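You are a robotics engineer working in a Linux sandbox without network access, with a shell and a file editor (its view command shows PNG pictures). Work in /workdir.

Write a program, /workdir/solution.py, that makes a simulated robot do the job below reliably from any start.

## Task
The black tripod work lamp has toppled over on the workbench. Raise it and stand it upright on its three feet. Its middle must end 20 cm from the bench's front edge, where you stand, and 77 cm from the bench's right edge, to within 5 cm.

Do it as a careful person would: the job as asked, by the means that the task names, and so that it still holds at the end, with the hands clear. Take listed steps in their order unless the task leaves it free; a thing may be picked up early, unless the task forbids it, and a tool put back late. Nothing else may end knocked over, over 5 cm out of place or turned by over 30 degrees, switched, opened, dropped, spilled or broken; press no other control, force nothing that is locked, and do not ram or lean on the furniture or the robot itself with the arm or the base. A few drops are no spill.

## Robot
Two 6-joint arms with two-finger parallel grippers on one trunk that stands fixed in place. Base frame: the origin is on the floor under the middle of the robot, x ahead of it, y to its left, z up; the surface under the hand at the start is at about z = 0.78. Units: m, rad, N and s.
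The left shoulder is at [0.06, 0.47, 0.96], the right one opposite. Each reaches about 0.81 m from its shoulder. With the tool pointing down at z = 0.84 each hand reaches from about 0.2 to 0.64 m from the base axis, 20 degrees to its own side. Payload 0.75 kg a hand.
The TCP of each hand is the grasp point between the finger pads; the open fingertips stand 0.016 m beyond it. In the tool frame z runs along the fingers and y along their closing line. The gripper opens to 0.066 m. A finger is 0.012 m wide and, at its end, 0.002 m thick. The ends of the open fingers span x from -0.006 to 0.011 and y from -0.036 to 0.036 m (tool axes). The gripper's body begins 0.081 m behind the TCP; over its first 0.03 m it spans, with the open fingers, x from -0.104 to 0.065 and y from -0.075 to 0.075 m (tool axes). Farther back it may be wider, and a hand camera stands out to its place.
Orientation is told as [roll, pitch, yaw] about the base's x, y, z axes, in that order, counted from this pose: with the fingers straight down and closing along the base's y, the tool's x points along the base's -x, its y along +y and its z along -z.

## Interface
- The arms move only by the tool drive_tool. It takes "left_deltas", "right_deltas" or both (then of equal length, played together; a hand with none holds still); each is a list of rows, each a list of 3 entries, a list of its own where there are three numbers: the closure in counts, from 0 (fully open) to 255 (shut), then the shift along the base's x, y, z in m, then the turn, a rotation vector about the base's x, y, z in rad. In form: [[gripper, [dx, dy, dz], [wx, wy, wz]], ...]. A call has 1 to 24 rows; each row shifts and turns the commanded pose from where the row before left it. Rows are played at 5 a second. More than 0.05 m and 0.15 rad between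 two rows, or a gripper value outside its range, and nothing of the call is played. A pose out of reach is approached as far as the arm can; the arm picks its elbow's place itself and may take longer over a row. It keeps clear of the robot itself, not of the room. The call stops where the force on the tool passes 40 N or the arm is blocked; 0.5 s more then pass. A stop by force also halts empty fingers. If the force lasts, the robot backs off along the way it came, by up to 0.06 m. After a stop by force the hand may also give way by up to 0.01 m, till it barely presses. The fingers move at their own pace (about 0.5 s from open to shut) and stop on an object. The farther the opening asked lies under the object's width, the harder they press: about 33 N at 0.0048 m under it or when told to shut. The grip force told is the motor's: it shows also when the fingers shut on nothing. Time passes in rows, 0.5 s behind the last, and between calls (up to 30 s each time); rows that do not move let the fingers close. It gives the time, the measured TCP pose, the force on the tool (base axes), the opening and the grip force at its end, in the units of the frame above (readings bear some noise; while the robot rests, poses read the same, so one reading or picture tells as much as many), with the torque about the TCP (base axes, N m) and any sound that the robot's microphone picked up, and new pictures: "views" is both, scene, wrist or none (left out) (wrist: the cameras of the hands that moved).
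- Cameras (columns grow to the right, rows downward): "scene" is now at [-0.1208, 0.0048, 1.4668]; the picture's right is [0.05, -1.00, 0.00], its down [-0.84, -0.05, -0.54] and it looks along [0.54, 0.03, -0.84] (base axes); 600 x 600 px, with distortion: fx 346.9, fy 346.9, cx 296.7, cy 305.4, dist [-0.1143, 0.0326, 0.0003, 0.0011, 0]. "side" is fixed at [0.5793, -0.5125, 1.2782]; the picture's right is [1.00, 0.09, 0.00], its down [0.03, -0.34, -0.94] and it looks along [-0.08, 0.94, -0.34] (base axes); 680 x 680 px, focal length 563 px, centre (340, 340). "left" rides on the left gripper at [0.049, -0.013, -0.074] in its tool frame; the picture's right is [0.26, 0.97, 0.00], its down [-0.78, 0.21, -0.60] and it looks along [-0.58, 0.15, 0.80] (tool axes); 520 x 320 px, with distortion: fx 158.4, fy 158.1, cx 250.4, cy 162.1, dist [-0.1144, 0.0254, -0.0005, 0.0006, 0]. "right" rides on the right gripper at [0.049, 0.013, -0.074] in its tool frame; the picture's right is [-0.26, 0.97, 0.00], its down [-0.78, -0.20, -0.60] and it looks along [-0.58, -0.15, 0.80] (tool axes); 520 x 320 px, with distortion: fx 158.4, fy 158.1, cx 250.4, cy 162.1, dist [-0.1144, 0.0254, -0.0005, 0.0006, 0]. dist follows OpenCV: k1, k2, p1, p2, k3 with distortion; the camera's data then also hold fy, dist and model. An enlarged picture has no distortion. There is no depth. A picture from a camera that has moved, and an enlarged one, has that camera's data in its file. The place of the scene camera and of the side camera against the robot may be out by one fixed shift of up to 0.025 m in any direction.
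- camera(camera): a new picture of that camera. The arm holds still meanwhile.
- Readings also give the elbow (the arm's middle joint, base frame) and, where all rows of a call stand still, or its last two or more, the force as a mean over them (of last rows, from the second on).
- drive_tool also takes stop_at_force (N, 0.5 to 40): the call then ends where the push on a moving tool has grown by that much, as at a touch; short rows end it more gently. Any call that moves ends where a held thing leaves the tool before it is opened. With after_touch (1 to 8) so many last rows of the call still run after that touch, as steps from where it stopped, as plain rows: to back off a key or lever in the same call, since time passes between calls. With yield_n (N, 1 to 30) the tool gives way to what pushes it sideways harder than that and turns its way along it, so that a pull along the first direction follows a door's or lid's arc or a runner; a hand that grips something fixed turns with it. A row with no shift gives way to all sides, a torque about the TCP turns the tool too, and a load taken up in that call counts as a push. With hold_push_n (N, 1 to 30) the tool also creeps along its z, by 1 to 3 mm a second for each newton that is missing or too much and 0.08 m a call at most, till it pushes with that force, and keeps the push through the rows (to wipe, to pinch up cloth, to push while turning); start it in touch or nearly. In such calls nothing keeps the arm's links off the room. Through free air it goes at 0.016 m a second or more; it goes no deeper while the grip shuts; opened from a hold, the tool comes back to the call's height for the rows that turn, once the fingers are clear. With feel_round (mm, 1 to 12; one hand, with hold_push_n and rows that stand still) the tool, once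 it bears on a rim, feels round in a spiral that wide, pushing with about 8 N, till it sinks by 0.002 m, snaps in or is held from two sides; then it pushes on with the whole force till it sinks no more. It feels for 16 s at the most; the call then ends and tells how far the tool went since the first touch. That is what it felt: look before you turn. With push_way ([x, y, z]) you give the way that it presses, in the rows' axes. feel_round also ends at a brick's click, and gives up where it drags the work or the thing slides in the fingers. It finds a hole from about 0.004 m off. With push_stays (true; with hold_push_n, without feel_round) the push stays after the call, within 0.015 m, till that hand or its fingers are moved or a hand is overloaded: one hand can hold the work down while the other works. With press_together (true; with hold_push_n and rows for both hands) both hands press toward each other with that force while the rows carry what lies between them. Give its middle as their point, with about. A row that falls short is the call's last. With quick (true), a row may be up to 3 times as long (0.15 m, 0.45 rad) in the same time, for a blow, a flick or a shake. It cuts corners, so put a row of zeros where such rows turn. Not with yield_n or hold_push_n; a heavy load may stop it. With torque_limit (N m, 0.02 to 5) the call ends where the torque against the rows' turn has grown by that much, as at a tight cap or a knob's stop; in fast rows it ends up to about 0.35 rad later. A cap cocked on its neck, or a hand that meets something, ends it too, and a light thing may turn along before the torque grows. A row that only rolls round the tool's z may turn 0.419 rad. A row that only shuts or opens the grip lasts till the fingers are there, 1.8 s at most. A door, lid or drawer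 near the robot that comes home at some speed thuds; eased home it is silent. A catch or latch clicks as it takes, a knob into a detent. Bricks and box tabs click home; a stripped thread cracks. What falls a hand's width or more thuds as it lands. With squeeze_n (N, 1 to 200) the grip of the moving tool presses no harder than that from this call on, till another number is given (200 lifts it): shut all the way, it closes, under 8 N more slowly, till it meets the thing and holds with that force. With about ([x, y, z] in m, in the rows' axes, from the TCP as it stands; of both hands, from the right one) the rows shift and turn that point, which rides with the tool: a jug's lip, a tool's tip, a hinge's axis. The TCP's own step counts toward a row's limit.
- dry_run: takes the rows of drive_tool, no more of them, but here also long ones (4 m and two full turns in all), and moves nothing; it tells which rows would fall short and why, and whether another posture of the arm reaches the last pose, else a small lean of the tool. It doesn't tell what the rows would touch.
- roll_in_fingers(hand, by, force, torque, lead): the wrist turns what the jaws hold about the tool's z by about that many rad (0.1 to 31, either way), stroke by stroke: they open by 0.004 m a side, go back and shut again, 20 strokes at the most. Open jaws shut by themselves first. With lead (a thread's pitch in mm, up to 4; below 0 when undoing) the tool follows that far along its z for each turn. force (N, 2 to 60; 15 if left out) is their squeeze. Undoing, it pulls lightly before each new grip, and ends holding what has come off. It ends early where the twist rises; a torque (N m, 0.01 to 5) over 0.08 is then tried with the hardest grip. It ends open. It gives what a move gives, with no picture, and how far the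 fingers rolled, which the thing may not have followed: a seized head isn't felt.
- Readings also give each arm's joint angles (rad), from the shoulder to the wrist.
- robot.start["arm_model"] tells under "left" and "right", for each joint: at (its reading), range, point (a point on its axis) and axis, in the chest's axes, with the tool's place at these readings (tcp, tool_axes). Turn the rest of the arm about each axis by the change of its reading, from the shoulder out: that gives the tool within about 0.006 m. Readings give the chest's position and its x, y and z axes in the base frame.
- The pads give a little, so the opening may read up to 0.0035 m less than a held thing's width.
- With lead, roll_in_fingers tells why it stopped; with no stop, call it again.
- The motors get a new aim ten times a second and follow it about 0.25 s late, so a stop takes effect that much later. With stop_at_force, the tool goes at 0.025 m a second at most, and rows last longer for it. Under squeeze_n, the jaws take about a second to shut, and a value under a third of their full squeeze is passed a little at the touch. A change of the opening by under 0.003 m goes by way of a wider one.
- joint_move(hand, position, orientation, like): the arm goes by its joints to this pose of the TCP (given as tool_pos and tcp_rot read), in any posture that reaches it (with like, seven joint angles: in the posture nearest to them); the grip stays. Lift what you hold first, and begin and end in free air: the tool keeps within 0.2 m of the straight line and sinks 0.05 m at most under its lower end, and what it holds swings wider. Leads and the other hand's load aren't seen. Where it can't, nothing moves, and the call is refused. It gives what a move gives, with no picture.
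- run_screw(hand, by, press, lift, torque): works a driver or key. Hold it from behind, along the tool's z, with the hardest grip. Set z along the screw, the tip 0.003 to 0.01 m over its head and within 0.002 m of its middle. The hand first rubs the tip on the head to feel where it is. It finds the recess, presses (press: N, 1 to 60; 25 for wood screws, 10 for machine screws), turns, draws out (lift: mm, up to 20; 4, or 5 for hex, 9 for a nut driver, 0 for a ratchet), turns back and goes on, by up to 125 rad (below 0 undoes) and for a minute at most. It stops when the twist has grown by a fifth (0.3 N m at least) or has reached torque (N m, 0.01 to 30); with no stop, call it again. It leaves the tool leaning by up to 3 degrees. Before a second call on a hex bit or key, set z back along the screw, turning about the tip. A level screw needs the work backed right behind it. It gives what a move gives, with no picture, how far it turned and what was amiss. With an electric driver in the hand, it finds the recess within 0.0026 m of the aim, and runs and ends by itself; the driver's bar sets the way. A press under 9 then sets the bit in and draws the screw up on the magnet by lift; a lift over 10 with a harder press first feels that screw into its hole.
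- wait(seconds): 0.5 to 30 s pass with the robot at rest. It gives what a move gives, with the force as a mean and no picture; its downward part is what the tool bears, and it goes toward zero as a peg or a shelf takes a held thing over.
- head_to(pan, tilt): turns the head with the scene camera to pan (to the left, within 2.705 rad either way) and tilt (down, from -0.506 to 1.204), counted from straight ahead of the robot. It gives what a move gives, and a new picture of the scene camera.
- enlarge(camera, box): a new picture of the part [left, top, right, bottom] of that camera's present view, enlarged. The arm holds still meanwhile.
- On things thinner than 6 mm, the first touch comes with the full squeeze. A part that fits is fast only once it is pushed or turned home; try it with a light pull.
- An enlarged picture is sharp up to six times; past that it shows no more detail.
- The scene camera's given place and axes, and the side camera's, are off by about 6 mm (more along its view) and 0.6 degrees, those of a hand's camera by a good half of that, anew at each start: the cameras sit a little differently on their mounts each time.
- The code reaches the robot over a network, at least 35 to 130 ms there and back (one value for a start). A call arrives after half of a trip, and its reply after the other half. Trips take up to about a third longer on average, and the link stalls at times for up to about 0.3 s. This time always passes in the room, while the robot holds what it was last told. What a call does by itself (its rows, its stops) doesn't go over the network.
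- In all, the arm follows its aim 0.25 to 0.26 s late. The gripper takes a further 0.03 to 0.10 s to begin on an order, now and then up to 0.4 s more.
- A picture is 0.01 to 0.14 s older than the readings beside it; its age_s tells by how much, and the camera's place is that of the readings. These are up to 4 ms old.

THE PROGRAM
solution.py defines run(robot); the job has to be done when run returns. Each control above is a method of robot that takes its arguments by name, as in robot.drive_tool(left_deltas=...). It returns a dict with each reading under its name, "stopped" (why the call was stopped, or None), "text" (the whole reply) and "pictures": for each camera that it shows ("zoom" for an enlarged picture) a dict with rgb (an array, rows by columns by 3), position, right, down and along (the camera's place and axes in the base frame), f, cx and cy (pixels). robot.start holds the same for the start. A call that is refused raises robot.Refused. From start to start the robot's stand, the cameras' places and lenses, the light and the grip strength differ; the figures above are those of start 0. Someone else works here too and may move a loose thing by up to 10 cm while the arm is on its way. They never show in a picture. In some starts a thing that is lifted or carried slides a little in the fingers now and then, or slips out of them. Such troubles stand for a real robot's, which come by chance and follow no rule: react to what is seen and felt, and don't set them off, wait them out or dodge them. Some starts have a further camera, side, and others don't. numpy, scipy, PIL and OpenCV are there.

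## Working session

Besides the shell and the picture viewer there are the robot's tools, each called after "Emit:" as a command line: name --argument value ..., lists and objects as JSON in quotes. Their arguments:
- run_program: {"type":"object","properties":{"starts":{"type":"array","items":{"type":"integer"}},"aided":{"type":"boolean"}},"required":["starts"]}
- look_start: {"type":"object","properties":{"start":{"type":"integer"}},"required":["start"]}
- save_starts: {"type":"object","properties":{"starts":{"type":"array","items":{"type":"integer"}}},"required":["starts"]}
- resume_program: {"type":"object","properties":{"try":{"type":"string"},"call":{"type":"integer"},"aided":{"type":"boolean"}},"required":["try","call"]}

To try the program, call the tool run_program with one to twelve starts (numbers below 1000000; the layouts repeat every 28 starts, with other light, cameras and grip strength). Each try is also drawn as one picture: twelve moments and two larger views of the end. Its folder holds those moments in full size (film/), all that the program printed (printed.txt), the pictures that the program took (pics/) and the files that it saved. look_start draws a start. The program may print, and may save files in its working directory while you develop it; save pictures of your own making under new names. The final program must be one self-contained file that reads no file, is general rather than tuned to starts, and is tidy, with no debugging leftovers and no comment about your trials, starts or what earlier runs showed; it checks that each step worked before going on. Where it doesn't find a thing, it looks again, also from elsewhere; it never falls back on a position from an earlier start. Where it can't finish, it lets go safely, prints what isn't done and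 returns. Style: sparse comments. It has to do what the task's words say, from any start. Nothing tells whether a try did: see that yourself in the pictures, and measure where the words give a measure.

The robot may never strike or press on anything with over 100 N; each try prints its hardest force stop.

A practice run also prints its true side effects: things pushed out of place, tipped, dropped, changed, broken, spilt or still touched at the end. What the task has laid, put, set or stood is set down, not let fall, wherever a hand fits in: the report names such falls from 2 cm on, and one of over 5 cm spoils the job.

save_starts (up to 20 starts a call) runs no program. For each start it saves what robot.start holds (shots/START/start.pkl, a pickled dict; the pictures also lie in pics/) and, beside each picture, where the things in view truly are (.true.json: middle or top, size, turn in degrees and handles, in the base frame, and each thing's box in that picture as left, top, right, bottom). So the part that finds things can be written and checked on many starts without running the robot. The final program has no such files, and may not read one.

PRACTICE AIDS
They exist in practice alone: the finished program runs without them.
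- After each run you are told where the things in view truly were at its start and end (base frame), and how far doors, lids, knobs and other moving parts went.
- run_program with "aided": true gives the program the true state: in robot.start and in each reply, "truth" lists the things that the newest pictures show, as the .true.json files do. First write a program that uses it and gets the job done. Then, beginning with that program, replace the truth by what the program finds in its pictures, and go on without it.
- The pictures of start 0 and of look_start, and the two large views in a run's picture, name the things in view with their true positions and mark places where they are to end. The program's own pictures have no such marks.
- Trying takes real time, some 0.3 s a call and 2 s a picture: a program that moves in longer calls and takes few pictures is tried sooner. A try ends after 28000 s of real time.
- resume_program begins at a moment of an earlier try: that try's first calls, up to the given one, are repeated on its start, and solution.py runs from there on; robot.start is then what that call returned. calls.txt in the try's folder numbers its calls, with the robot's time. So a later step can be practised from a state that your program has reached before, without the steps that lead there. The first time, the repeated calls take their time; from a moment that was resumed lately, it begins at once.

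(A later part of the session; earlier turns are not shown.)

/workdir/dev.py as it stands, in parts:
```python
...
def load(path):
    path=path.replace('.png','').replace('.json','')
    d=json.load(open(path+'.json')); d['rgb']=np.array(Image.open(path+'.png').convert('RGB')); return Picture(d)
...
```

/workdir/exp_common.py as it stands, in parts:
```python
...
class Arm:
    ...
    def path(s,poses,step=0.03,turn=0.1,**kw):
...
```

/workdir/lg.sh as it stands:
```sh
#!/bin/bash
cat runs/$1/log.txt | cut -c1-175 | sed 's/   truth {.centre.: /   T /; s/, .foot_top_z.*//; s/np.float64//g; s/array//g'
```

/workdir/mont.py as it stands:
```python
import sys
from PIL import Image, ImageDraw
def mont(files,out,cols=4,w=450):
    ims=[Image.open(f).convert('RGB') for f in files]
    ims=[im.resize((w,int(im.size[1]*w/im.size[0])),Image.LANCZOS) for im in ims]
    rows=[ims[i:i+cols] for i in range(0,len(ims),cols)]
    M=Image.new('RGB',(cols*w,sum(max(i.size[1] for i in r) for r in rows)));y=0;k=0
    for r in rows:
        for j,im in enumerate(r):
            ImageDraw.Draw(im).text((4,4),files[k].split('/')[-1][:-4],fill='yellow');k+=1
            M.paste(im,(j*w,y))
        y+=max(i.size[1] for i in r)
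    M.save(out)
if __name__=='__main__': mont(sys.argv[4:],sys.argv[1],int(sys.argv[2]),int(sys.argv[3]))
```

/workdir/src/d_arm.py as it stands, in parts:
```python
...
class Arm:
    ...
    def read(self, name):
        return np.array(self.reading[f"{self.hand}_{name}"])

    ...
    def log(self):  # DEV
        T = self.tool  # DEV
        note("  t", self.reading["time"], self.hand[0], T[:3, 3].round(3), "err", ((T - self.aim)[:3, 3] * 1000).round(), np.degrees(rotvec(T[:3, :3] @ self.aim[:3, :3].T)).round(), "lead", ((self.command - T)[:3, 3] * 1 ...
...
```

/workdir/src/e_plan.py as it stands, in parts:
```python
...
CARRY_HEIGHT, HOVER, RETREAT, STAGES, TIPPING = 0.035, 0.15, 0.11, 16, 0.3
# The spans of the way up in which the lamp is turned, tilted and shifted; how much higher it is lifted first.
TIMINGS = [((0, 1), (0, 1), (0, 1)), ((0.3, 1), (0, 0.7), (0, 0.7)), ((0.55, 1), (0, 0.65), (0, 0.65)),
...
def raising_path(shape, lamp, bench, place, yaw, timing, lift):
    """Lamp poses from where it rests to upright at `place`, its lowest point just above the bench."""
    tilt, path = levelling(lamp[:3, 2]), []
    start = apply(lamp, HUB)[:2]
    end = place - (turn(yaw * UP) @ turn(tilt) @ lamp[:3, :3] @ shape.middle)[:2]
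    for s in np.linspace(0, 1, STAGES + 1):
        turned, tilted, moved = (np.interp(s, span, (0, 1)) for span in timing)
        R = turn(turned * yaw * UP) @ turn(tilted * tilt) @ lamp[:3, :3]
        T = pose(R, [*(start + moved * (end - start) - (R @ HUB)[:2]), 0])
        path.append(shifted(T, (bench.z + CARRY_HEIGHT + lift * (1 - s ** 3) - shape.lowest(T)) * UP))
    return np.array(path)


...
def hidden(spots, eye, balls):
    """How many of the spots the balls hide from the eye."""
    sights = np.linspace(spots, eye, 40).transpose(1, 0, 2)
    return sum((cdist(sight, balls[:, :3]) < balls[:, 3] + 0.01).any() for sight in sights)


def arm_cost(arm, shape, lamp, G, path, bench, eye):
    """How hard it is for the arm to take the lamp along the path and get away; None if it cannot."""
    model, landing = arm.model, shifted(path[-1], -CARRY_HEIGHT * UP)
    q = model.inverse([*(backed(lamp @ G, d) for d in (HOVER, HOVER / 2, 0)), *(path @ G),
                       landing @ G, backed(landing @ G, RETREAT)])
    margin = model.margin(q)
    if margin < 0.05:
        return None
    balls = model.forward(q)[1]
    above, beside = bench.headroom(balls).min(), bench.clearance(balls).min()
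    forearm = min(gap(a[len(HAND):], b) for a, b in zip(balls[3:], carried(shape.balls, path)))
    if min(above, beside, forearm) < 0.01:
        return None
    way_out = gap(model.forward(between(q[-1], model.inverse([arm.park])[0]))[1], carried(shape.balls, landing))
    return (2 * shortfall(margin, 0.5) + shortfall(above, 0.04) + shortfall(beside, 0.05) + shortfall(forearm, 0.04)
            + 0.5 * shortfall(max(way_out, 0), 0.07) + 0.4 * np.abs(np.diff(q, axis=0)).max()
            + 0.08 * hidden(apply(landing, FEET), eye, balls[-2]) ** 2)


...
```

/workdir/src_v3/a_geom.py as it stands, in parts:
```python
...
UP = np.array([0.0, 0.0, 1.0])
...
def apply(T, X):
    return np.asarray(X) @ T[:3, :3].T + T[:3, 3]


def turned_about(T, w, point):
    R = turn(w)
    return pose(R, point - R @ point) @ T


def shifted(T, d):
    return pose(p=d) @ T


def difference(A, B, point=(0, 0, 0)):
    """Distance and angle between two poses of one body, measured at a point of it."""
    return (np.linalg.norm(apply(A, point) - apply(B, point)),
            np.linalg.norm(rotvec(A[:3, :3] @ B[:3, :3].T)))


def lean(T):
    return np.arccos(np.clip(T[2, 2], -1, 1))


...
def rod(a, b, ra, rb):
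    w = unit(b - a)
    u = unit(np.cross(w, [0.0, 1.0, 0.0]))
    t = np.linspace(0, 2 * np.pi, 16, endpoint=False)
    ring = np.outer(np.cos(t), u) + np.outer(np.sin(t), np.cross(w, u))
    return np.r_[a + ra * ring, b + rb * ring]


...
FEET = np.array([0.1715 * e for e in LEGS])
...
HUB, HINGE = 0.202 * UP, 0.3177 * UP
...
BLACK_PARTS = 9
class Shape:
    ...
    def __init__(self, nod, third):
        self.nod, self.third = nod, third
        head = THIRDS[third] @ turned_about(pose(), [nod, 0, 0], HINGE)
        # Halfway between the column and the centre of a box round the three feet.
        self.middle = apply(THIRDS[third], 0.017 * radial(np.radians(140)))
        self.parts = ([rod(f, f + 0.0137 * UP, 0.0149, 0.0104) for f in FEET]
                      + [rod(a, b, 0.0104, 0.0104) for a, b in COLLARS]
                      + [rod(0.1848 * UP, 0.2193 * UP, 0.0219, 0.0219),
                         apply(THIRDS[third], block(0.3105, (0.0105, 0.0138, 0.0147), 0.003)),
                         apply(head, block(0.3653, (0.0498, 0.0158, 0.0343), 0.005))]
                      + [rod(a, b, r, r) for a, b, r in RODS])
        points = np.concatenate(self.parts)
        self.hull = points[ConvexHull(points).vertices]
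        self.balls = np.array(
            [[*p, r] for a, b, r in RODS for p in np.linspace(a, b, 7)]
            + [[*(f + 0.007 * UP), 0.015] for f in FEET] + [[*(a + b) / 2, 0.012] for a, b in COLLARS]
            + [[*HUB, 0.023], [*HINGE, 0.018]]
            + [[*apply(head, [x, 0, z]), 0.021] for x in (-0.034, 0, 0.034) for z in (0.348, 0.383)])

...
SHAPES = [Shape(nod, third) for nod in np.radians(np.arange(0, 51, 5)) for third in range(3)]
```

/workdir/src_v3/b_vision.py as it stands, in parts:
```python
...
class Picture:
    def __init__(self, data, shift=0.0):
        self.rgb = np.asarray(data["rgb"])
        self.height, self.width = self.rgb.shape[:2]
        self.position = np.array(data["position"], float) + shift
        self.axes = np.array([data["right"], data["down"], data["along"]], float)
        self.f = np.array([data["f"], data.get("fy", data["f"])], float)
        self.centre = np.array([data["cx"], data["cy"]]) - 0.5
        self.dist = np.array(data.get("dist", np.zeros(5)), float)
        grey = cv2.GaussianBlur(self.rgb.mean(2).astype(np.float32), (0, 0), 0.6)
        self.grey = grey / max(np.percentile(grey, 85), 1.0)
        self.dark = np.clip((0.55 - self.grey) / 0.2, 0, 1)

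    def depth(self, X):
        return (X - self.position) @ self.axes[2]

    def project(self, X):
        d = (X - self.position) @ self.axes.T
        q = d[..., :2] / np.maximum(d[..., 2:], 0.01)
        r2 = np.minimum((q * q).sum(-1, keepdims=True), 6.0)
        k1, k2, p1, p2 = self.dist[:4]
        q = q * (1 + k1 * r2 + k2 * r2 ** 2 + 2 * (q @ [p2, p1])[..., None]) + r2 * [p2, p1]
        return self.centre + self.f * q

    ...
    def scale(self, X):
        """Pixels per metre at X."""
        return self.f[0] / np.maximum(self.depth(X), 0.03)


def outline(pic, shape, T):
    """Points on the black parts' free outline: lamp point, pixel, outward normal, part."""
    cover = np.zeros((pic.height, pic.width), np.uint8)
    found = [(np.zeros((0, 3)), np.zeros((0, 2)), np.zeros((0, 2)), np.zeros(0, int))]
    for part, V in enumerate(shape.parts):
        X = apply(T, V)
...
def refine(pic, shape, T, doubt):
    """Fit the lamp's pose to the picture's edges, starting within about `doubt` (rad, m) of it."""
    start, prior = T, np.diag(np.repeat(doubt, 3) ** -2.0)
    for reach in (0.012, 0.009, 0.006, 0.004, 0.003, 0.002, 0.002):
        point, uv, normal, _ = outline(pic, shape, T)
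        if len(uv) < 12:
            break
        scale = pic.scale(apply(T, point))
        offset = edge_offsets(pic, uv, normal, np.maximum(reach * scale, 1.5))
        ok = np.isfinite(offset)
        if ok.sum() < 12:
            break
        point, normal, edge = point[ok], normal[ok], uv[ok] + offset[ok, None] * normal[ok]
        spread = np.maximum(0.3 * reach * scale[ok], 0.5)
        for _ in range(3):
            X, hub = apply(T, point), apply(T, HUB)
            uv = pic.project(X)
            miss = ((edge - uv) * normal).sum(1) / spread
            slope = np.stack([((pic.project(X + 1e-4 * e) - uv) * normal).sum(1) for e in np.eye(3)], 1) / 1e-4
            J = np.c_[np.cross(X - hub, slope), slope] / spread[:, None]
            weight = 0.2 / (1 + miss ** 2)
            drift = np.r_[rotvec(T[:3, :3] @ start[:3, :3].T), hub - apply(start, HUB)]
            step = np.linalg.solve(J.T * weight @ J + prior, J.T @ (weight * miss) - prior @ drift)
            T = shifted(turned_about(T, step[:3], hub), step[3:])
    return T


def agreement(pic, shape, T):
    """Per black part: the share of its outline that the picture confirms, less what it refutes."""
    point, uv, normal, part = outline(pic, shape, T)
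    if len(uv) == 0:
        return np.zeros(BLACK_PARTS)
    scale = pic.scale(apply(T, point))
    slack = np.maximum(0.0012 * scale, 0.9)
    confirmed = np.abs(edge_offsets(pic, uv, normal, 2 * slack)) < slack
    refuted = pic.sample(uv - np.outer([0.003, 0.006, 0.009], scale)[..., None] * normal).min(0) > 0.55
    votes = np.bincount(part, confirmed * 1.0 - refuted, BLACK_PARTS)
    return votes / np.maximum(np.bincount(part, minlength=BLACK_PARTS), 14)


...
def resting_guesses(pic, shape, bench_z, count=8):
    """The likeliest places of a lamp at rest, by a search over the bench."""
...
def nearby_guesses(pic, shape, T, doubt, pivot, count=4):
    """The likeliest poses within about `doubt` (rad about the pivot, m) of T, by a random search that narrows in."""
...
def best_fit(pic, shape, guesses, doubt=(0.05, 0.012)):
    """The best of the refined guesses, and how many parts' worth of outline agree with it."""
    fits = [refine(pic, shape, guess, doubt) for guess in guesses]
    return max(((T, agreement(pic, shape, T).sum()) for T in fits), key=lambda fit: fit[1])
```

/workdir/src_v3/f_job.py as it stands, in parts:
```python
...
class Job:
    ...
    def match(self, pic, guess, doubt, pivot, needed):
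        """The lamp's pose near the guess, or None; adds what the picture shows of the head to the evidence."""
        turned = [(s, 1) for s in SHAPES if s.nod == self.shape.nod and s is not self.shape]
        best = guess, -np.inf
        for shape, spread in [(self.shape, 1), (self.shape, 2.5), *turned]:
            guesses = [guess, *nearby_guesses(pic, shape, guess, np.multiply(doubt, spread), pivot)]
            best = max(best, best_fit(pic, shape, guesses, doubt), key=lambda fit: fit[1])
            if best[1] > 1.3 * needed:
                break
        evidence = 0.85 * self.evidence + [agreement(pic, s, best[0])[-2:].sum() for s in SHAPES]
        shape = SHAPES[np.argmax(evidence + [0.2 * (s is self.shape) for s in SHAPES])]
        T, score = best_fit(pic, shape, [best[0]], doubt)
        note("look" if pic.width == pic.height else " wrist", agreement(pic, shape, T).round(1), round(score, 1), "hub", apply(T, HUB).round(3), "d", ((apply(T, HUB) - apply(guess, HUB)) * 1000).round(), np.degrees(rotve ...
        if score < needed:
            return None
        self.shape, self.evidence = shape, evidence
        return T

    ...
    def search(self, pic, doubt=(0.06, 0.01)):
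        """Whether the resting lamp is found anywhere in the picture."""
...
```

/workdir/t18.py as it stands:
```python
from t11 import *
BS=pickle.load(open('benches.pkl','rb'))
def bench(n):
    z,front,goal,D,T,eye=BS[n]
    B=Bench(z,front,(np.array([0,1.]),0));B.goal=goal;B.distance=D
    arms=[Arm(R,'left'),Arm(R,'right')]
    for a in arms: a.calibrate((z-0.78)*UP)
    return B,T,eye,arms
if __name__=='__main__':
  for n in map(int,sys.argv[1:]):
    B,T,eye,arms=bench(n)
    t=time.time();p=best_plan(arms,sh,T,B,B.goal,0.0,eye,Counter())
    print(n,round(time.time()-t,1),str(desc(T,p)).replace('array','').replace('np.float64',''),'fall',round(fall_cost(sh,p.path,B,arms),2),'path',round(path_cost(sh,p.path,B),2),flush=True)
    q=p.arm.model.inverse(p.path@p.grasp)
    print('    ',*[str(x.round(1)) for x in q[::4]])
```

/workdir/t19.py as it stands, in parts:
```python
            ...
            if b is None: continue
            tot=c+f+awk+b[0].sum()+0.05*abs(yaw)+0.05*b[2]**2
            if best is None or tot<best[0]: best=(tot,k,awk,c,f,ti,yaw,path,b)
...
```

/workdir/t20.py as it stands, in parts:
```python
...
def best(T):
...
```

```bash
cd /workdir && python3 - <<'E'
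p='/workdir/src/e_plan.py'; s=open(p).read()
i=s.index('# The spans');j=s.index('LIFTS =')
s=s[:i]+'''# The spans of the way up in which the lamp is turned, tilted, and shifted along x and y.
TIMINGS = [((0, 1), (0, 1), (0, 1), (0, 1)),
           ((0.3, 1), (0, 0.7), (0, 0.7), (0, 0.7)),
           ((0.55, 1), (0, 0.65), (0, 0.65), (0, 0.65)),
           ((0, 1), (0.3, 1), (0, 0.6), (0, 0.6)),
           ((0, 0.6), (0.3, 1), (0, 0.6), (0, 0.6)),
           ((0, 0.8), (0, 0.85), (0, 0.6), (0.7, 1)),
           ((0, 0.8), (0.2, 0.85), (0, 0.4), (0.7, 1)),
           ((0, 0.6), (0.3, 0.85), (0, 0.4), (0.7, 1)),
           ((0, 0.5), (0.4, 0.85), (0, 0.4), (0.7, 1)),
           ]
'''+s[j:]
s=s.replace("turned, tilted, moved = (np","turned, tilted, *moved = (np").replace("start + moved * (end - start)","start + (end - start) * moved")
open(p,'w').write(s)
p='/workdir/t19.py'; s=open(p).read()
s=s.replace("tot=c+f+awk+b[0].sum()+0.05*abs(yaw)+0.05*b[2]**2","tot=c+0.5*f+awk+b[0].sum()+0.05*abs(yaw)+0.3*b[2]")
s=s.replace("[:9]:","[:6]:")
open(p,'w').write(s)
E
export OMP_NUM_THREADS=1; (python3 t19.py 15 16 > o1.txt &  python3 t19.py 14 19 > o2.txt; wait); cat o1.txt o2.txt | sed 's/np.int64//g'
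```

```text
start 15
1.51 g105 pitch -15 x1 awk 0.26 path 0.01 fall 1.73 T6 yaw -120 [ 0.71 -0.55 -0.45] [-0.28 -0.92 -0.26] [0.11 0.05 0.   0.   0.   0.11] ((0), (0)) [(89, 35), (52, -1), (14, -39)]
1.87 g4 pitch 0 x-1 awk 0.25 path 0.12 fall 1.16 T6 yaw -150 [ 0.44 -0.25 -0.86] [-0.29 -0.96  0.  ] [0.64 0.   0.   0.   0.   0.15] ((0), (0)) [(89, 26), (52, -20), (14, -67)]
1.95 g57 pitch -15 x1 awk 0.26 path 0.51 fall 0.13 T2 yaw -50 [ 0.35 -0.49 -0.8 ] [ 0.96 -0.11 -0.26] [0.08 0.   0.   0.   0.25 0.13] ((1), (2)) [(59, 73), (22, 73)]
2.18 g103 pitch -15 x1 awk 0.26 path 0.03 fall 1.75 T6 yaw -110 [ 0.76 -0.55 -0.34] [-0.24 -0.94 -0.26] [0.   0.21 0.   0.   0.   0.1 ] ((1), (2)) [(89, 38), (52, 4), (14, -30)]
2.23 g56 pitch -15 x1 awk 0.26 path 0.51 fall 0.13 T2 yaw -50 [ 0.46 -0.51 -0.73] [ 0.94 -0.24 -0.26] [0.42 0.01 0.   0.   0.14 0.18] ((1), (2)) [(59, 73), (22, 73)]
2.30 g203 pitch -30 x1 awk 0.65 path 0.01 fall 1.73 T6 yaw -120 [ 0.56 -0.75 -0.37] [-0.25 -0.83 -0.5 ] [0.44 0.12 0.   0.   0.   0.1 ] ((0), (0)) [(89, 35), (52, -1), (14, -39)]
start 16
1.40 g105 pitch -15 x1 awk 0.26 path 0.04 fall 0.89 T7 yaw -120 [ 0.7  -0.55 -0.44] [-0.29 -0.92 -0.26] [0.31 0.06 0.   0.   0.   0.18] ((1), (0)) [(97, 22), (62, -27), (17, -47)]
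1.73 g203 pitch -30 x1 awk 0.65 path 0.04 fall 0.89 T7 yaw -120 [ 0.55 -0.75 -0.36] [-0.26 -0.83 -0.5 ] [0.24 0.13 0.   0.   0.   0.13] ((0), (0)) [(97, 22), (62, -27), (17, -47)]
1.82 g201 pitch -30 x1 awk 0.65 path 0.00 fall 1.28 T6 yaw -120 [ 0.6  -0.75 -0.26] [-0.37 -0.78 -0.5 ] [0.   0.32 0.   0.   0.   0.1 ] ((0), (0)) [(89, 35), (52, -2), (14, -39)]
1.85 g107 pitch -15 x1 awk 0.26 path 0.02 fall 0.94 T6 yaw -140 [ 0.63 -0.55 -0.55] [-0.48 -0.84 -0.26] [0.78 0.04 0.   0.   0.   0.16] ((0), (0)) [(89, 28), (52, -14), (14, -58)]
2.05 g103 pitch -15 x1 awk 0.26 path 0.04 fall 0.89 T7 yaw -120 [ 0.76 -0.56 -0.33] [-0.41 -0.87 -0.26] [0.82 0.22 0.   0.   0.   0.17] ((0), (0)) [(97, 22), (62, -27), (17, -47)]
2.13 g51 pitch 0 x1 awk 0.00 path 0.52 fall 0.02 T2 yaw -50 [ 0.81 -0.32 -0.49] [ 0.79 -0.61 -0.  ] [0.63 0.06 0.   0.   0.04 0.23] ((1), (2)) [(59, 72), (22, 72)]
start 14
1.99 g4 pitch 0 x-1 awk 0.25 path 0.15 fall 1.17 T7 yaw -140 [ 0.45 -0.26 -0.85] [-0.14 -0.99  0.  ] [0.68 0.   0.   0.   0.   0.2 ] ((0), (0)) [(97, 14), (62, -44), (17, -67)]
2.49 g105 pitch -15 x1 awk 0.26 path 0.00 fall 1.99 T6 yaw -120 [ 0.71 -0.56 -0.44] [-0.3  -0.92 -0.26] [0.33 0.06 0.   0.   0.   0.13] ((1), (2)) [(90, 34), (52, -2), (15, -40)]
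2.55 g107 pitch -15 x1 awk 0.26 path 0.02 fall 1.88 T6 yaw -130 [ 0.64 -0.55 -0.54] [-0.34 -0.9  -0.26] [1.06 0.04 0.   0.   0.   0.12] ((0), (0)) [(90, 31), (52, -8), (15, -49)]
2.58 g58 pitch -15 x1 awk 0.33 path 0.58 fall 0.63 T1 yaw -80 [ 0.25 -0.47 -0.85] [ 0.83 -0.49 -0.26] [0.47 0.   0.   0.   0.07 0.14] ((1), (2)) [(62, 72), (27, 49)]
2.66 g57 pitch -15 x1 awk 0.26 path 0.32 fall 0.08 T1 yaw -40 [ 0.36 -0.5  -0.79] [ 0.97  0.03 -0.26] [0.3  0.   0.   0.   0.35 0.15] ((1), (4)) [(62, 72), (27, 61)]
2.66 g56 pitch -15 x1 awk 0.26 path 0.52 fall 0.10 T2 yaw -50 [ 0.46 -0.52 -0.72] [ 0.93 -0.26 -0.26] [0.84 0.01 0.   0.   0.11 0.23] ((1), (2)) [(60, 72), (22, 72)]
start 19
1.41 g105 pitch -15 x1 awk 0.26 path 0.06 fall 1.05 T7 yaw -120 [ 0.7  -0.55 -0.45] [-0.28 -0.92 -0.26] [0.21 0.07 0.   0.   0.   0.18] ((1), (0)) [(97, 22), (62, -27), (17, -47)]
1.95 g203 pitch -30 x1 awk 0.65 path 0.00 fall 1.43 T6 yaw -120 [ 0.55 -0.75 -0.36] [-0.25 -0.83 -0.5 ] [0.23 0.14 0.   0.   0.   0.1 ] ((0), (0)) [(90, 35), (52, -2), (15, -39)]
1.97 g201 pitch -30 x1 awk 0.65 path 0.00 fall 1.43 T6 yaw -120 [ 0.61 -0.75 -0.26] [-0.36 -0.79 -0.5 ] [0.05 0.34 0.   0.   0.   0.1 ] ((0), (0)) [(90, 35), (52, -2), (15, -39)]
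1.97 g107 pitch -15 x1 awk 0.26 path 0.06 fall 1.05 T7 yaw -120 [ 0.63 -0.55 -0.55] [-0.16 -0.95 -0.26] [0.81 0.05 0.   0.   0.   0.17] ((1), (0)) [(97, 22), (62, -27), (17, -47)]
1.99 g103 pitch -15 x1 awk 0.26 path 0.06 fall 1.05 T7 yaw -120 [ 0.76 -0.55 -0.33] [-0.4  -0.88 -0.26] [0.64 0.24 0.   0.   0.   0.17] ((0), (0)) [(97, 22), (62, -27), (17, -47)]
2.13 g4 pitch 0 x-1 awk 0.25 path 0.06 fall 1.05 T7 yaw -120 [ 0.44 -0.26 -0.86] [ 0.23 -0.97 -0.  ] [1.   0.   0.   0.   0.   0.19] ((1), (0)) [(97, 22), (62, -27), (17, -47)]
```

```bash
cd /workdir && for n in 13 14 15; do echo == $n; ./lg.sh 016_start$n | grep -A200 '^ shift' | grep -E '^   T|^look' | paste - - | sed "s/'yaw'://; s/'tilt'://; s/head .*low/low/" | cut -c1-190; done; ls runs/016_start16/pics | grep zoom.png | tr '\n' ' '
```

```text
== 13
   T [0.522, 0.197, 0.863],  1.0,  98	look [1.  0.9 1.  0.6 0.6 1.  0.4 0.1 0.6] 6.2 hub [0.493 0.238 0.864] d [0. 2. 0.] [-1. -2.  0.] lean 98.3 low 0.005
   T [0.525, 0.197, 0.896],  1.0,  98	look [1.  1.  1.  0.1 0.6 1.  0.4 0.  0.5] 5.6 hub [0.496 0.238 0.897] d [1. 1. 0.] [ 0. -0.  1.] lean 98.1 low 0.037
   T [0.495, 0.154, 0.998],  -71.0,  63	look [1.  1.  1.  1.  1.  1.  0.  0.  0.1] 6.1 hub [0.465 0.192 1.02 ] d [ 9.  1. 11.] [-2. -3.  1.] lean 63.7 low 0.046
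   T [0.437, 0.133, 1.035],  -94.0,  30	look [1.  0.8 1.  0.4 0.  0.9 0.  0.  0.5] 4.6 hub [0.405 0.16  1.072] d [4. 6. 7.] [-2. -2.  1.] lean 30.4 low 0.053
   T [0.404, 0.112, 0.982],  -105.0,  1	look [0.9 0.  1.  0.  0.  0.  0.2 0.4 0.2] 2.7 hub [0.367 0.125 1.027] d [1. 2. 4.] [-1. -1. -0.] lean 1.0 low 0.037
   T [0.398, 0.103, 0.956],  -116.0,  3	look [1.  0.2 0.5 0.  0.  0.2 0.3 0.6 0.3] 3.0 hub [0.367 0.118 1.003] d [ 1. -1. -0.] [ 1.  0. -0.] lean 3.0 low 0.01
   T [0.397, 0.103, 0.967],  -116.0,  1	look [1.  0.  0.5 0.  0.  0.5 0.4 0.1 0.1] 2.5 hub [0.366 0.121 1.012] d [ 1. -1. -1.] [-0.  0. -0.] lean 0.4 low 0.024
   T [0.396, 0.098, 0.943],  -116.0,  0	look [1.  0.1 0.2 0.  0.  0.6 0.3 0.4 0.2] 2.8 hub [0.366 0.117 0.985] d [ 1. -2. -2.] [2. 4. 2.] lean 1.0 low -0.004
   T [0.396, 0.098, 0.943],  -116.0,  0	look [0.  0.8 0.9 0.  0.6 1.  0.6 0.6 0.3] 4.7 hub [0.364 0.116 0.987] d [-2. -1.  2.] [-0. -1. -1.] lean 0.4 low -0.0
   T [0.396, 0.098, 0.943],  -116.0,  0	look [1.  1.  0.9 1.  0.6 1.  0.7 0.5 0.3] 6.9 hub [0.364 0.116 0.987] d [-0.  1.  1.] [-0.  0. -0.] lean 0.4 low -0.001
== 14
   T [0.568, 0.197, 0.859],  1.0,  98	look [1.  0.8 1.  0.6 0.7 1.  0.4 0.2 0.6] 6.3 hub [0.537 0.233 0.881] d [0. 1. 0.] [-1. -2.  0.] lean 97.8 low 0.002
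   T [0.57, 0.196, 0.895],  0.0,  98	look [1.  1.  1.  0.  0.6 1.  0.3 0.1 0.6] 5.6 hub [0.539 0.232 0.917] d [-0.  0. -0.] [0. 0. 0.] lean 97.7 low 0.037
   T [0.546, 0.166, 0.955],  -59.0,  73	look [0.8 0.9 1.  1.  1.  1.  0.  0.1 0.1] 5.9 hub [0.519 0.202 0.994] d [-1.  1. -0.] [ 1. -0.  0.] lean 72.4 low 0.034
   T [0.511, 0.145, 0.999],  -87.0,  49	look [0.9 1.  1.  0.6 0.6 1.  0.  0.  0.4] 5.5 hub [0.484 0.174 1.05 ] d [-1.  0.  0.] [-0. -0.  0.] lean 48.8 low 0.038
   T [0.481, 0.125, 1.031],  -101.0,  26	look [1.  0.9 1.  0.6 0.5 1.  0.  0.  0.5] 5.5 hub [0.45  0.146 1.09 ] d [-0.  0. -3.] [ 0. -0.  0.] lean 25.7 low 0.054
   T [0.459, 0.115, 0.974],  -106.0,  0	look [1.  0.  1.  0.  0.  0.1 0.  0.1 0.2] 2.4 hub [0.382 0.123 1.046] d [-39.  -2.   8.] [  1. -12.   1.] lean 11.9 low 0.019
   T [0.488, 0.114, 0.948],  -108.0,  5	look [1.  0.  1.  0.  0.  0.4 0.  0.5 0.2] 3.0 hub [0.45  0.12  1.015] d [ 34.  -1. -14.] [ 4.  2. -2.] lean 5.0 low 0.0
   T [0.465, 0.116, 0.945],  -106.0,  2	look [1.  0.  0.9 0.  0.  0.6 0.1 0.5 0.4] 3.5 hub [0.427 0.122 1.01 ] d [ 0.  1. -1.] [ 0. -1. -1.] lean 2.5 low -0.0
   T [0.456, 0.113, 0.961],  -106.0,  1	look [1.  0.  1.  0.  0.  0.8 0.1 0.1 0.3] 3.4 hub [0.417 0.121 1.026] d [-0. -0.  0.] [ 0. -0.  0.] lean 0.4 low 0.02
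   T [0.449, 0.107, 0.943],  -107.0,  0	look [1.  0.  0.9 0.  0.  0.4 0.2 0.6 0.4] 3.5 hub [0.411 0.116 1.006] d [ 1. -0.  1.] [2. 1. 0.] lean 0.6 low -0.0
   T [0.449, 0.107, 0.943],  -107.0,  0	look [1.  0.  1.  0.  0.6 0.1 0.6 0.6 0.4] 4.2 hub [0.412 0.116 1.006] d [ 0.  0. -0.] [-0.  0.  0.] lean 0.5 low -0.0
   T [0.449, 0.107, 0.943],  -107.0,  0	look [1.  1.  1.  1.  0.6 1.  0.6 0.6 0.4] 7.2 hub [0.411 0.116 1.006] d [ 1.  1. -1.] [-0.  0.  0.] lean 0.6 low -0.0
== 15
   T [0.57, 0.245, 0.862],  1.0,  98	look [1.  0.8 1.  0.4 0.8 1.  0.2 0.1 0.6] 5.9 hub [0.549 0.308 0.869] d [ 0. -0.  0.] [-1. -2.  0.] lean 97.6 low 0.004
   T [0.573, 0.245, 0.899],  1.0,  98	look [0.9 1.  1.  0.  0.9 1.  0.2 0.  0.6] 5.6 hub [0.552 0.308 0.905] d [ 0. -0. -0.] [ 0. -0. -0.] lean 97.6 low 0.04
   T [0.546, 0.217, 0.956],  -52.0,  76	look [1.  1.  1.  0.6 1.  1.  0.  0.1 0.1] 5.8 hub [0.53  0.279 0.977] d [ 2. -1. -1.] [-3.  2. -1.] lean 75.6 low 0.039
   T [0.514, 0.194, 1.005],  -83.0,  49	look [1.  1.  1.  0.9 0.4 1.  0.  0.  0.4] 5.7 hub [0.496 0.247 1.042] d [-0. -2.  2.] [ 0. -0. -0.] lean 48.1 low 0.045
   T [0.482, 0.181, 1.028],  -93.0,  26	look [1.  0.5 0.9 0.9 0.5 1.  0.  0.  0.5] 5.2 hub [0.46  0.224 1.072] d [ 0. -1.  2.] [ 0.  0. -0.] lean 25.7 low 0.054
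   T [0.457, 0.171, 0.974],  -96.0,  0	look [1.  0.  1.  0.  0.  0.  0.2 0.6 0.1] 2.8 hub [0.378 0.196 1.038] d [-52.  -5.  14.] [  1. -14.  -0.] lean 13.9 low 0.028
   T [0.495, 0.175, 0.947],  -96.0,  4	look [1.  0.  1.  0.5 0.  0.8 0.  0.1 0.5] 4.0 hub [0.467 0.201 0.997] d [ 45.   3. -24.] [ 4.  5. -1.] lean 4.4 low 0.0
   T [0.469, 0.173, 0.944],  -95.0,  1	look [1.  0.  1.  0.5 0.  0.9 0.3 0.3 0.4] 4.4 hub [0.44  0.2   0.992] d [-0.  0. -1.] [ 0. -1. -1.] lean 1.4 low -0.0
   T [0.454, 0.169, 0.958],  -96.0,  1	look [1.  0.  1.  0.4 0.  0.9 0.3 0.2 0.5] 4.4 hub [0.426 0.196 1.007] d [ 0. -0.  0.] [ 0. -0.  0.] lean 1.9 low 0.014
   T [0.451, 0.166, 0.943],  -95.0,  0	look [1.  0.  1.  0.2 0.  0.6 0.4 0.  0.3] 3.6 hub [0.422 0.194 0.991] d [-0. -0.  1.] [1. 1. 1.] lean 0.6 low -0.0
   T [0.451, 0.166, 0.943],  -95.0,  0	look [1.  0.1 1.  0.  0.4 0.  1.  0.  0.4] 4.0 hub [0.422 0.194 0.99 ] d [ 0.  0. -0.] [-0.  0. -0.] lean 0.6 low -0.001
   T [0.451, 0.166, 0.943],  -95.0,  0	look [1.  1.  1.  1.  0.4 1.  1.  0.  0.4] 6.7 hub [0.422 0.194 0.99 ] d [ 0. -0. -1.] [0. 0. 0.] lean 0.6 low -0.001
004_zoom.png 008_zoom.png 019_zoom.png 022_zoom.png 025_zoom.png 027_zoom.png 030_zoom.png 032_zoom.png 035_zoom.png 037_zoom.png 040_zoom.png 043_zoom.png 045_zoom.png 048_zoom.png 056_zoom.png 058_zoom.png 061_zoom.png 063_zoom.png 066_zoom.png 075_zoom.png 077_zoom.png 080_zoom.png 082_zoom.png 085_zoom.png 094_zoom.png 095_zoom.png 104_zoom.png 110_zoom.png 
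```

```bash
cd /workdir && ls runs/016_start15/pics | grep zoom.png | tr '\n' ' '; python3 mont.py v/occl.png 3 500 runs/016_start16/pics/032_zoom.png runs/016_start16/pics/035_zoom.png runs/016_start16/pics/037_zoom.png runs/016_start15/pics/031_zoom.png runs/016_start15/pics/033_zoom.png $(ls runs/013_start15/pics/*zoom.png | sed -n 10p) 2>&1 | tail -1
```

```text
004_zoom.png 009_zoom.png 021_zoom.png 024_zoom.png 026_zoom.png 029_zoom.png 031_zoom.png 034_zoom.png 036_zoom.png 039_zoom.png 042_zoom.png 044_zoom.png 047_zoom.png 059_zoom.png 064_zoom.png 069_zoom.png FileNotFoundError: [Errno 2] No such file or directory: 'runs/016_start15/pics/033_zoom.png'
```

```bash
cd /workdir && python3 mont.py v/occl.png 3 500 runs/016_start16/pics/032_zoom.png runs/016_start16/pics/035_zoom.png runs/016_start16/pics/037_zoom.png runs/016_start15/pics/031_zoom.png runs/016_start15/pics/034_zoom.png $(ls runs/013_start15/pics/*zoom.png | sed -n 10p) 2>&1 | tail -1
```

```text
(no output)
```

View /workdir/v/occl.png

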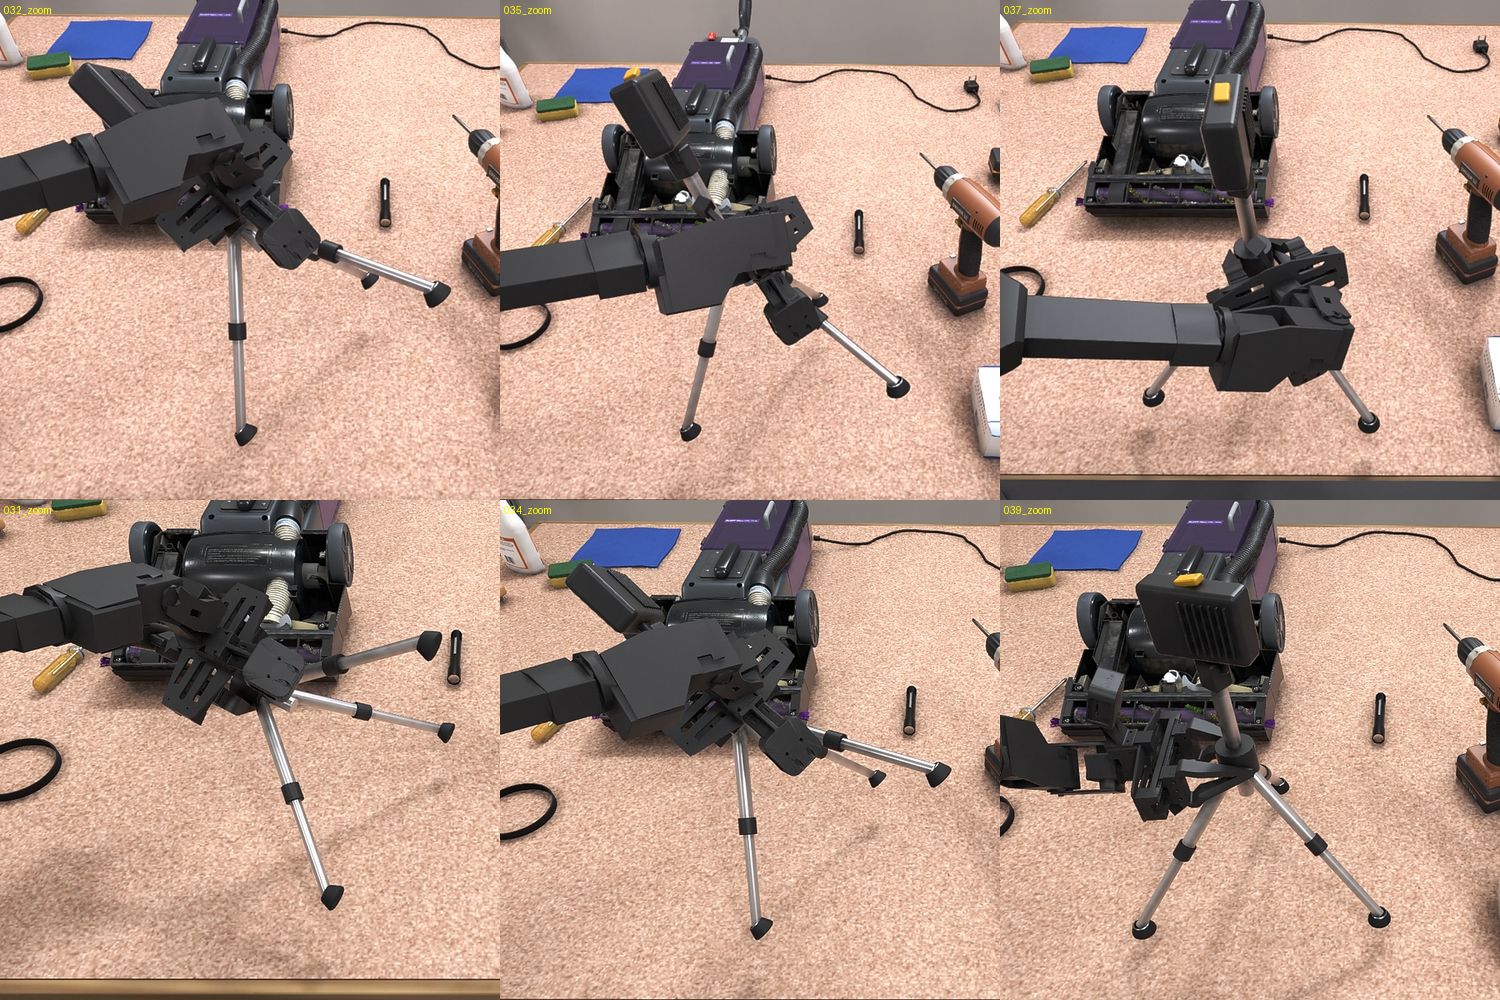

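```bash
cd /workdir && cat > t21.py <<'E'
from dev import *
def yellow(pic):
    r,g,b=np.moveaxis(cv2.GaussianBlur(pic.rgb.astype(np.float32),(0,0),0.8),2,0)
    return (np.minimum(r,g)-b)/(np.maximum(r,g)+40)
for d in sorted(glob.glob('runs/01[236]_start*')):
    f=sorted(glob.glob(d+'/pics/*_zoom.json'))[-1]
    pic=load(f); sh=SHAPES[0]
    import re
    z=float(re.search(r'bench (\S+)',open(d+'/log.txt').read()).group(1))
    T,s=best_fit(pic,sh,resting_guesses(pic,sh,z,4))
    Y=yellow(pic)
    X=apply(T,0.402*UP);uv=pic.project(X);sc=pic.scale(X)
    out=[]
    for th in (0.2,0.3):
        n,lab,st,c=cv2.connectedComponentsWithStats((Y>th).astype(np.uint8))
        k=1+np.linalg.norm(c[1:]-uv,axis=1).argmin()
        out+=[((c[k]-uv)/sc*1000).round(1),round(np.sqrt(st[k,4])/sc*1000,1),n]
    print(d[5:],round(s,1),*out,'peak',Y[lab==k].max().round(2),'median',np.median(Y[lab==k]).round(2),'bench',np.percentile(Y,[50,90]).round(2))
E
python3 t21.py
```

```text
012_start12 5.6 [-0.2 -1.9] 17.1 25 [-0.4 -1.9] 15.4 5 peak 0.46 median 0.4 bench [0.09 0.11]
012_start13 6.2 [-0.8 -2. ] 18.0 9 [-0.9 -1.9] 16.4 4 peak 0.44 median 0.41 bench [0.08 0.09]
013_start14 5.0 [-0.  -2.2] 16.6 25 [-0.4 -2.3] 14.7 6 peak 0.43 median 0.39 bench [0.1  0.11]
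013_start15 6.4 [-0.1 -1.8] 16.9 12 [-0.1 -1.9] 15.1 6 peak 0.44 median 0.39 bench [0.09 0.1 ]
013_start16 6.2 [-0.7 -1.9] 17.8 8 [-0.8 -1.8] 16.2 5 peak 0.43 median 0.4 bench [0.07 0.08]
013_start17 5.9 [-0.  -2.1] 16.6 9 [-0.3 -2.2] 14.8 5 peak 0.44 median 0.38 bench [0.09 0.1 ]
013_start18 6.4 [-0.3 -1.8] 16.5 10 [-0.4 -2. ] 14.9 6 peak 0.45 median 0.39 bench [0.06 0.07]
013_start19 6.4 [-0.1 -1.7] 17.1 10 [-0.2 -1.7] 15.4 4 peak 0.44 median 0.39 bench [0.1  0.11]
013_start20 5.1 [ 0.1 -2.3] 16.5 22 [-0.1 -2.3] 14.7 5 peak 0.43 median 0.39 bench [0.09 0.1 ]
013_start21 7.1 [-0.5 -1.5] 16.3 13 [-0.6 -1.6] 14.8 10 peak 0.45 median 0.4 bench [0.09 0.1 ]
013_start22 6.1 [ 0. -2.] 16.5 10 [-0.2 -2. ] 14.7 6 peak 0.45 median 0.39 bench [0.08 0.09]
013_start23 6.2 [-0.2 -1.7] 16.4 11 [-0.3 -1.7] 14.9 6 peak 0.46 median 0.41 bench [0.07 0.08]
016_start13 6.9 [-0.6 -1. ] 17.4 7 [-0.6 -0.9] 15.9 4 peak 0.42 median 0.4 bench [0.08 0.09]
016_start14 7.2 [-0.7 -1.4] 16.8 22 [-0.7 -1.2] 15.3 8 peak 0.39 median 0.37 bench [0.1  0.11]
016_start15 6.7 [-0.8 -1.6] 17.1 23 [-1.  -1.4] 15.5 4 peak 0.42 median 0.4 bench [0.09 0.1 ]
016_start16 6.5 [-1.  -1.5] 17.1 8 [-1.  -1.4] 15.7 8 peak 0.42 median 0.4 bench [0.07 0.08]
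```

```bash
cd /workdir && grep -n "class Shape" -B3 src/*.py | head; python3 - <<'E'
p='/workdir/src/a_geom.py'; s=open(p).read()
s=s.replace('''        self.parts = ([rod(f,''','''        self.switch = apply(head, 0.4045 * UP)
        self.parts = ([rod(f,''')
open(p,'w').write(s)
p='/workdir/src/b_vision.py'; s=open(p).read()
s=s.replace('''        self.dark = np.clip((0.55 - self.grey) / 0.2, 0, 1)
''','''        self.dark = np.clip((0.55 - self.grey) / 0.2, 0, 1)
        red, green, blue = cv2.split(cv2.GaussianBlur(self.rgb.astype(np.float32), (0, 0), 0.8))
        yellow = np.minimum(red, green) - blue > 0.26 * (np.maximum(red, green) + 40)
        _, _, stats, centres = cv2.connectedComponentsWithStats(yellow.astype(np.uint8))
        self.spots, self.spot_sizes = centres[1:], np.sqrt(stats[1:, cv2.CC_STAT_AREA])
''')
s=s.replace('''        return self.f[0] / np.maximum(self.depth(X), 0.03)
''','''        return self.f[0] / np.maximum(self.depth(X), 0.03)

    def switch_near(self, X, reach):
        """The pixel of the nearest yellow spot of the switch's size within `reach` of X, or None."""
        off = np.linalg.norm(self.spots - self.project(X), axis=1) / self.scale(X)
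        fitting = (np.abs(self.spot_sizes / self.scale(X) - 0.016) < 0.005) & (off < reach)
        return self.spots[fitting][off[fitting].argmin()] if fitting.any() else None
''')
s=s.replace('''        spread = np.maximum(0.3 * reach * scale[ok], 0.5)
''','''        spread = np.maximum(0.3 * reach * scale[ok], 0.5)
        spot = pic.switch_near(apply(T, shape.switch), 4 * reach)
        if spot is not None:
            count = 40
            point, edge = np.r_[point, [shape.switch] * count], np.r_[edge, [spot] * count]
            normal = np.r_[normal, np.resize(np.eye(2), (count, 2))]
            spread = np.r_[spread, [reach * pic.scale(apply(T, shape.switch))] * count]
''')
s=s.replace('''    """Per black part: the share of its outline that the picture confirms, less what it refutes."""
    point, uv, normal, part = outline(pic, shape, T)
    if len(uv) == 0:
        return np.zeros(BLACK_PARTS)
''','''    """Per black part: the share of its outline that the picture confirms, less what it refutes; last, the switch."""
    point, uv, normal, part = outline(pic, shape, T)
    if len(uv) == 0:
        return np.zeros(BLACK_PARTS + 1)
''')
s=s.replace('''    return votes / np.maximum(np.bincount(part, minlength=BLACK_PARTS), 14)
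''','''    switch = pic.switch_near(apply(T, shape.switch), 0.004) is not None
    return np.r_[votes / np.maximum(np.bincount(part, minlength=BLACK_PARTS), 14), 0.8 * switch]
''')
open(p,'w').write(s)
p='/workdir/src/f_job.py'; s=open(p).read()
s=s.replace("agreement(pic, s, best[0])[-2:].sum()","agreement(pic, s, best[0])[-3:].sum()")
open(p,'w').write(s)
p='/workdir/src/e_plan.py'; s=open(p).read()
i=s.index('# The spans');j=s.index('LIFTS =')
s=s[:i]+'''# The spans of the way up in which the lamp is turned, tilted, and shifted along x and y.
TIMINGS = [((0, 1), (0, 1), (0, 1), (0, 1)),
           ((0.3, 1), (0, 0.7), (0, 0.7), (0, 0.7)),
           ((0, 1), (0.3, 1), (0, 0.6), (0, 0.6)),
           ((0, 0.6), (0.3, 0.85), (0, 0.4), (0.7, 1))]
'''+s[j:]
s=s.replace("0.08 * hidden(apply(landing, FEET), eye, balls[-2]) ** 2","0.15 * hidden(apply(landing, FEET), eye, balls[-2]) ** 2")
open(p,'w').write(s)
E
grep -n "switch" src/*.py | head -20
cat > t22.py <<'E'
from dev import *
import re
# replay: perturb the pose and refit, in pictures with the hand in front
rng=np.random.default_rng(1)
for d,f,z in (('016_start16','037',0.7995),('016_start16','040',0.7995),('016_start15','039',0.786),('016_start14','038',0.80)):
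    fs=sorted(glob.glob(f'runs/{d}/pics/*_zoom.json'))
    f=min(fs,key=lambda x:abs(int(os.path.basename(x)[:3])-int(f)))
    pic=load(f);sh=SHAPES[0]
    last=load(fs[-1]);T,s=best_fit(last,sh,resting_guesses(last,sh,z,4))
    g=shifted(T,[0,0,0.03])
    T,s=best_fit(pic,sh,[g,*nearby_guesses(pic,sh,g,(0.1,0.02),apply(g,HUB))],(0.1,0.02))
    print(f,round(s,1),agreement(pic,sh,T).round(1),apply(T,HUB),np.degrees(lean(T)).round(1))
    for k in range(6):
        g=shifted(turned_about(T,rng.normal(size=3)*0.04,apply(T,HUB)),rng.normal(size=3)*0.006)
        U,s=best_fit(pic,sh,[g,*nearby_guesses(pic,sh,g,(0.06,0.01),apply(g,HUB))],(0.06,0.01))
        print('    ',round(s,1),np.round(difference(g,T,HUB),3),np.round(difference(U,T,HUB),3),np.degrees(lean(U)).round(1))
E
python3 t22.py
```

```text
src/a_geom.py-121-BLACK_PARTS = 9
src/a_geom.py-122-
src/a_geom.py-123-
src/a_geom.py:124:class Shape:
src/a_geom.py:132:        self.switch = apply(head, 0.4045 * UP)
src/b_vision.py:42:    def switch_near(self, X, reach):
src/b_vision.py:43:        """The pixel of the nearest yellow spot of the switch's size within `reach` of X, or None."""
src/b_vision.py:107:        spot = pic.switch_near(apply(T, shape.switch), 4 * reach)
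src/b_vision.py:110:            point, edge = np.r_[point, [shape.switch] * count], np.r_[edge, [spot] * count]
src/b_vision.py:112:            spread = np.r_[spread, [reach * pic.scale(apply(T, shape.switch))] * count]
src/b_vision.py:127:    """Per black part: the share of its outline that the picture confirms, less what it refutes; last, the switch."""
src/b_vision.py:136:    switch = pic.switch_near(apply(T, shape.switch), 0.004) is not None
src/b_vision.py:137:    return np.r_[votes / np.maximum(np.bincount(part, minlength=BLACK_PARTS), 14), 0.8 * switch]
runs/016_start16/pics/037_zoom.json 2.7 [1.  0.  0.9 0.  0.1 0.  0.  0.6 0.1 0. ] [0.357 0.115 1.033] 2.7
     3.3 [0.01  0.038] [0.01  0.052] 0.2
     2.7 [0.004 0.035] [0.    0.001] 2.7
     2.6 [0.004 0.036] [0.    0.001] 2.7
     3.3 [0.01  0.033] [0.01  0.052] 0.2
     2.7 [0.003 0.132] [0. 0.] 2.7
     2.3 [0.013 0.097] [0.015 0.062] 4.6
runs/016_start16/pics/040_zoom.json 3.1 [1.  0.  1.  0.  0.  0.  0.3 0.  0.1 0.8] [0.355 0.129 1.018] 0.5
     2.5 [0.008 0.069] [0.023 0.081] 4.7
     3.1 [0.003 0.038] [0.    0.001] 0.5
     2.5 [0.007 0.045] [0.023 0.08 ] 4.6
     3.1 [0.008 0.066] [0.    0.001] 0.5
     2.4 [0.007 0.041] [0.02  0.075] 4.2
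     3.1 [0.008 0.073] [0.    0.001] 0.6
runs/016_start15/pics/039_zoom.json 3.5 [1.  0.1 1.  0.  0.  0.  0.1 0.2 0.4 0.8] [0.427 0.199 1.023] 0.7
     3.5 [0.011 0.045] [0. 0.] 0.7
     3.5 [0.012 0.036] [0.    0.002] 0.8
     3.5 [0.004 0.051] [0.    0.001] 0.8
     3.5 [0.015 0.037] [0.    0.002] 0.8
     3.5 [0.007 0.057] [0.    0.001] 0.8
     3.5 [0.011 0.056] [0.    0.002] 0.8
runs/016_start14/pics/037_zoom.json 2.9 [ 1.   0.   1.   0.   0.  -0.3  0.   0.1  0.4  0.8] [0.419 0.123 1.038] 0.8
     2.9 [0.005 0.075] [0.    0.002] 0.8
     2.9 [0.008 0.029] [0. 0.] 0.8
     2.9 [0.017 0.131] [0.001 0.002] 0.9
     2.9 [0.005 0.065] [0. 0.] 0.7
     2.9 [0.008 0.021] [0. 0.] 0.8
     2.6 [0.009 0.063] [0.001 0.005] 0.8
```

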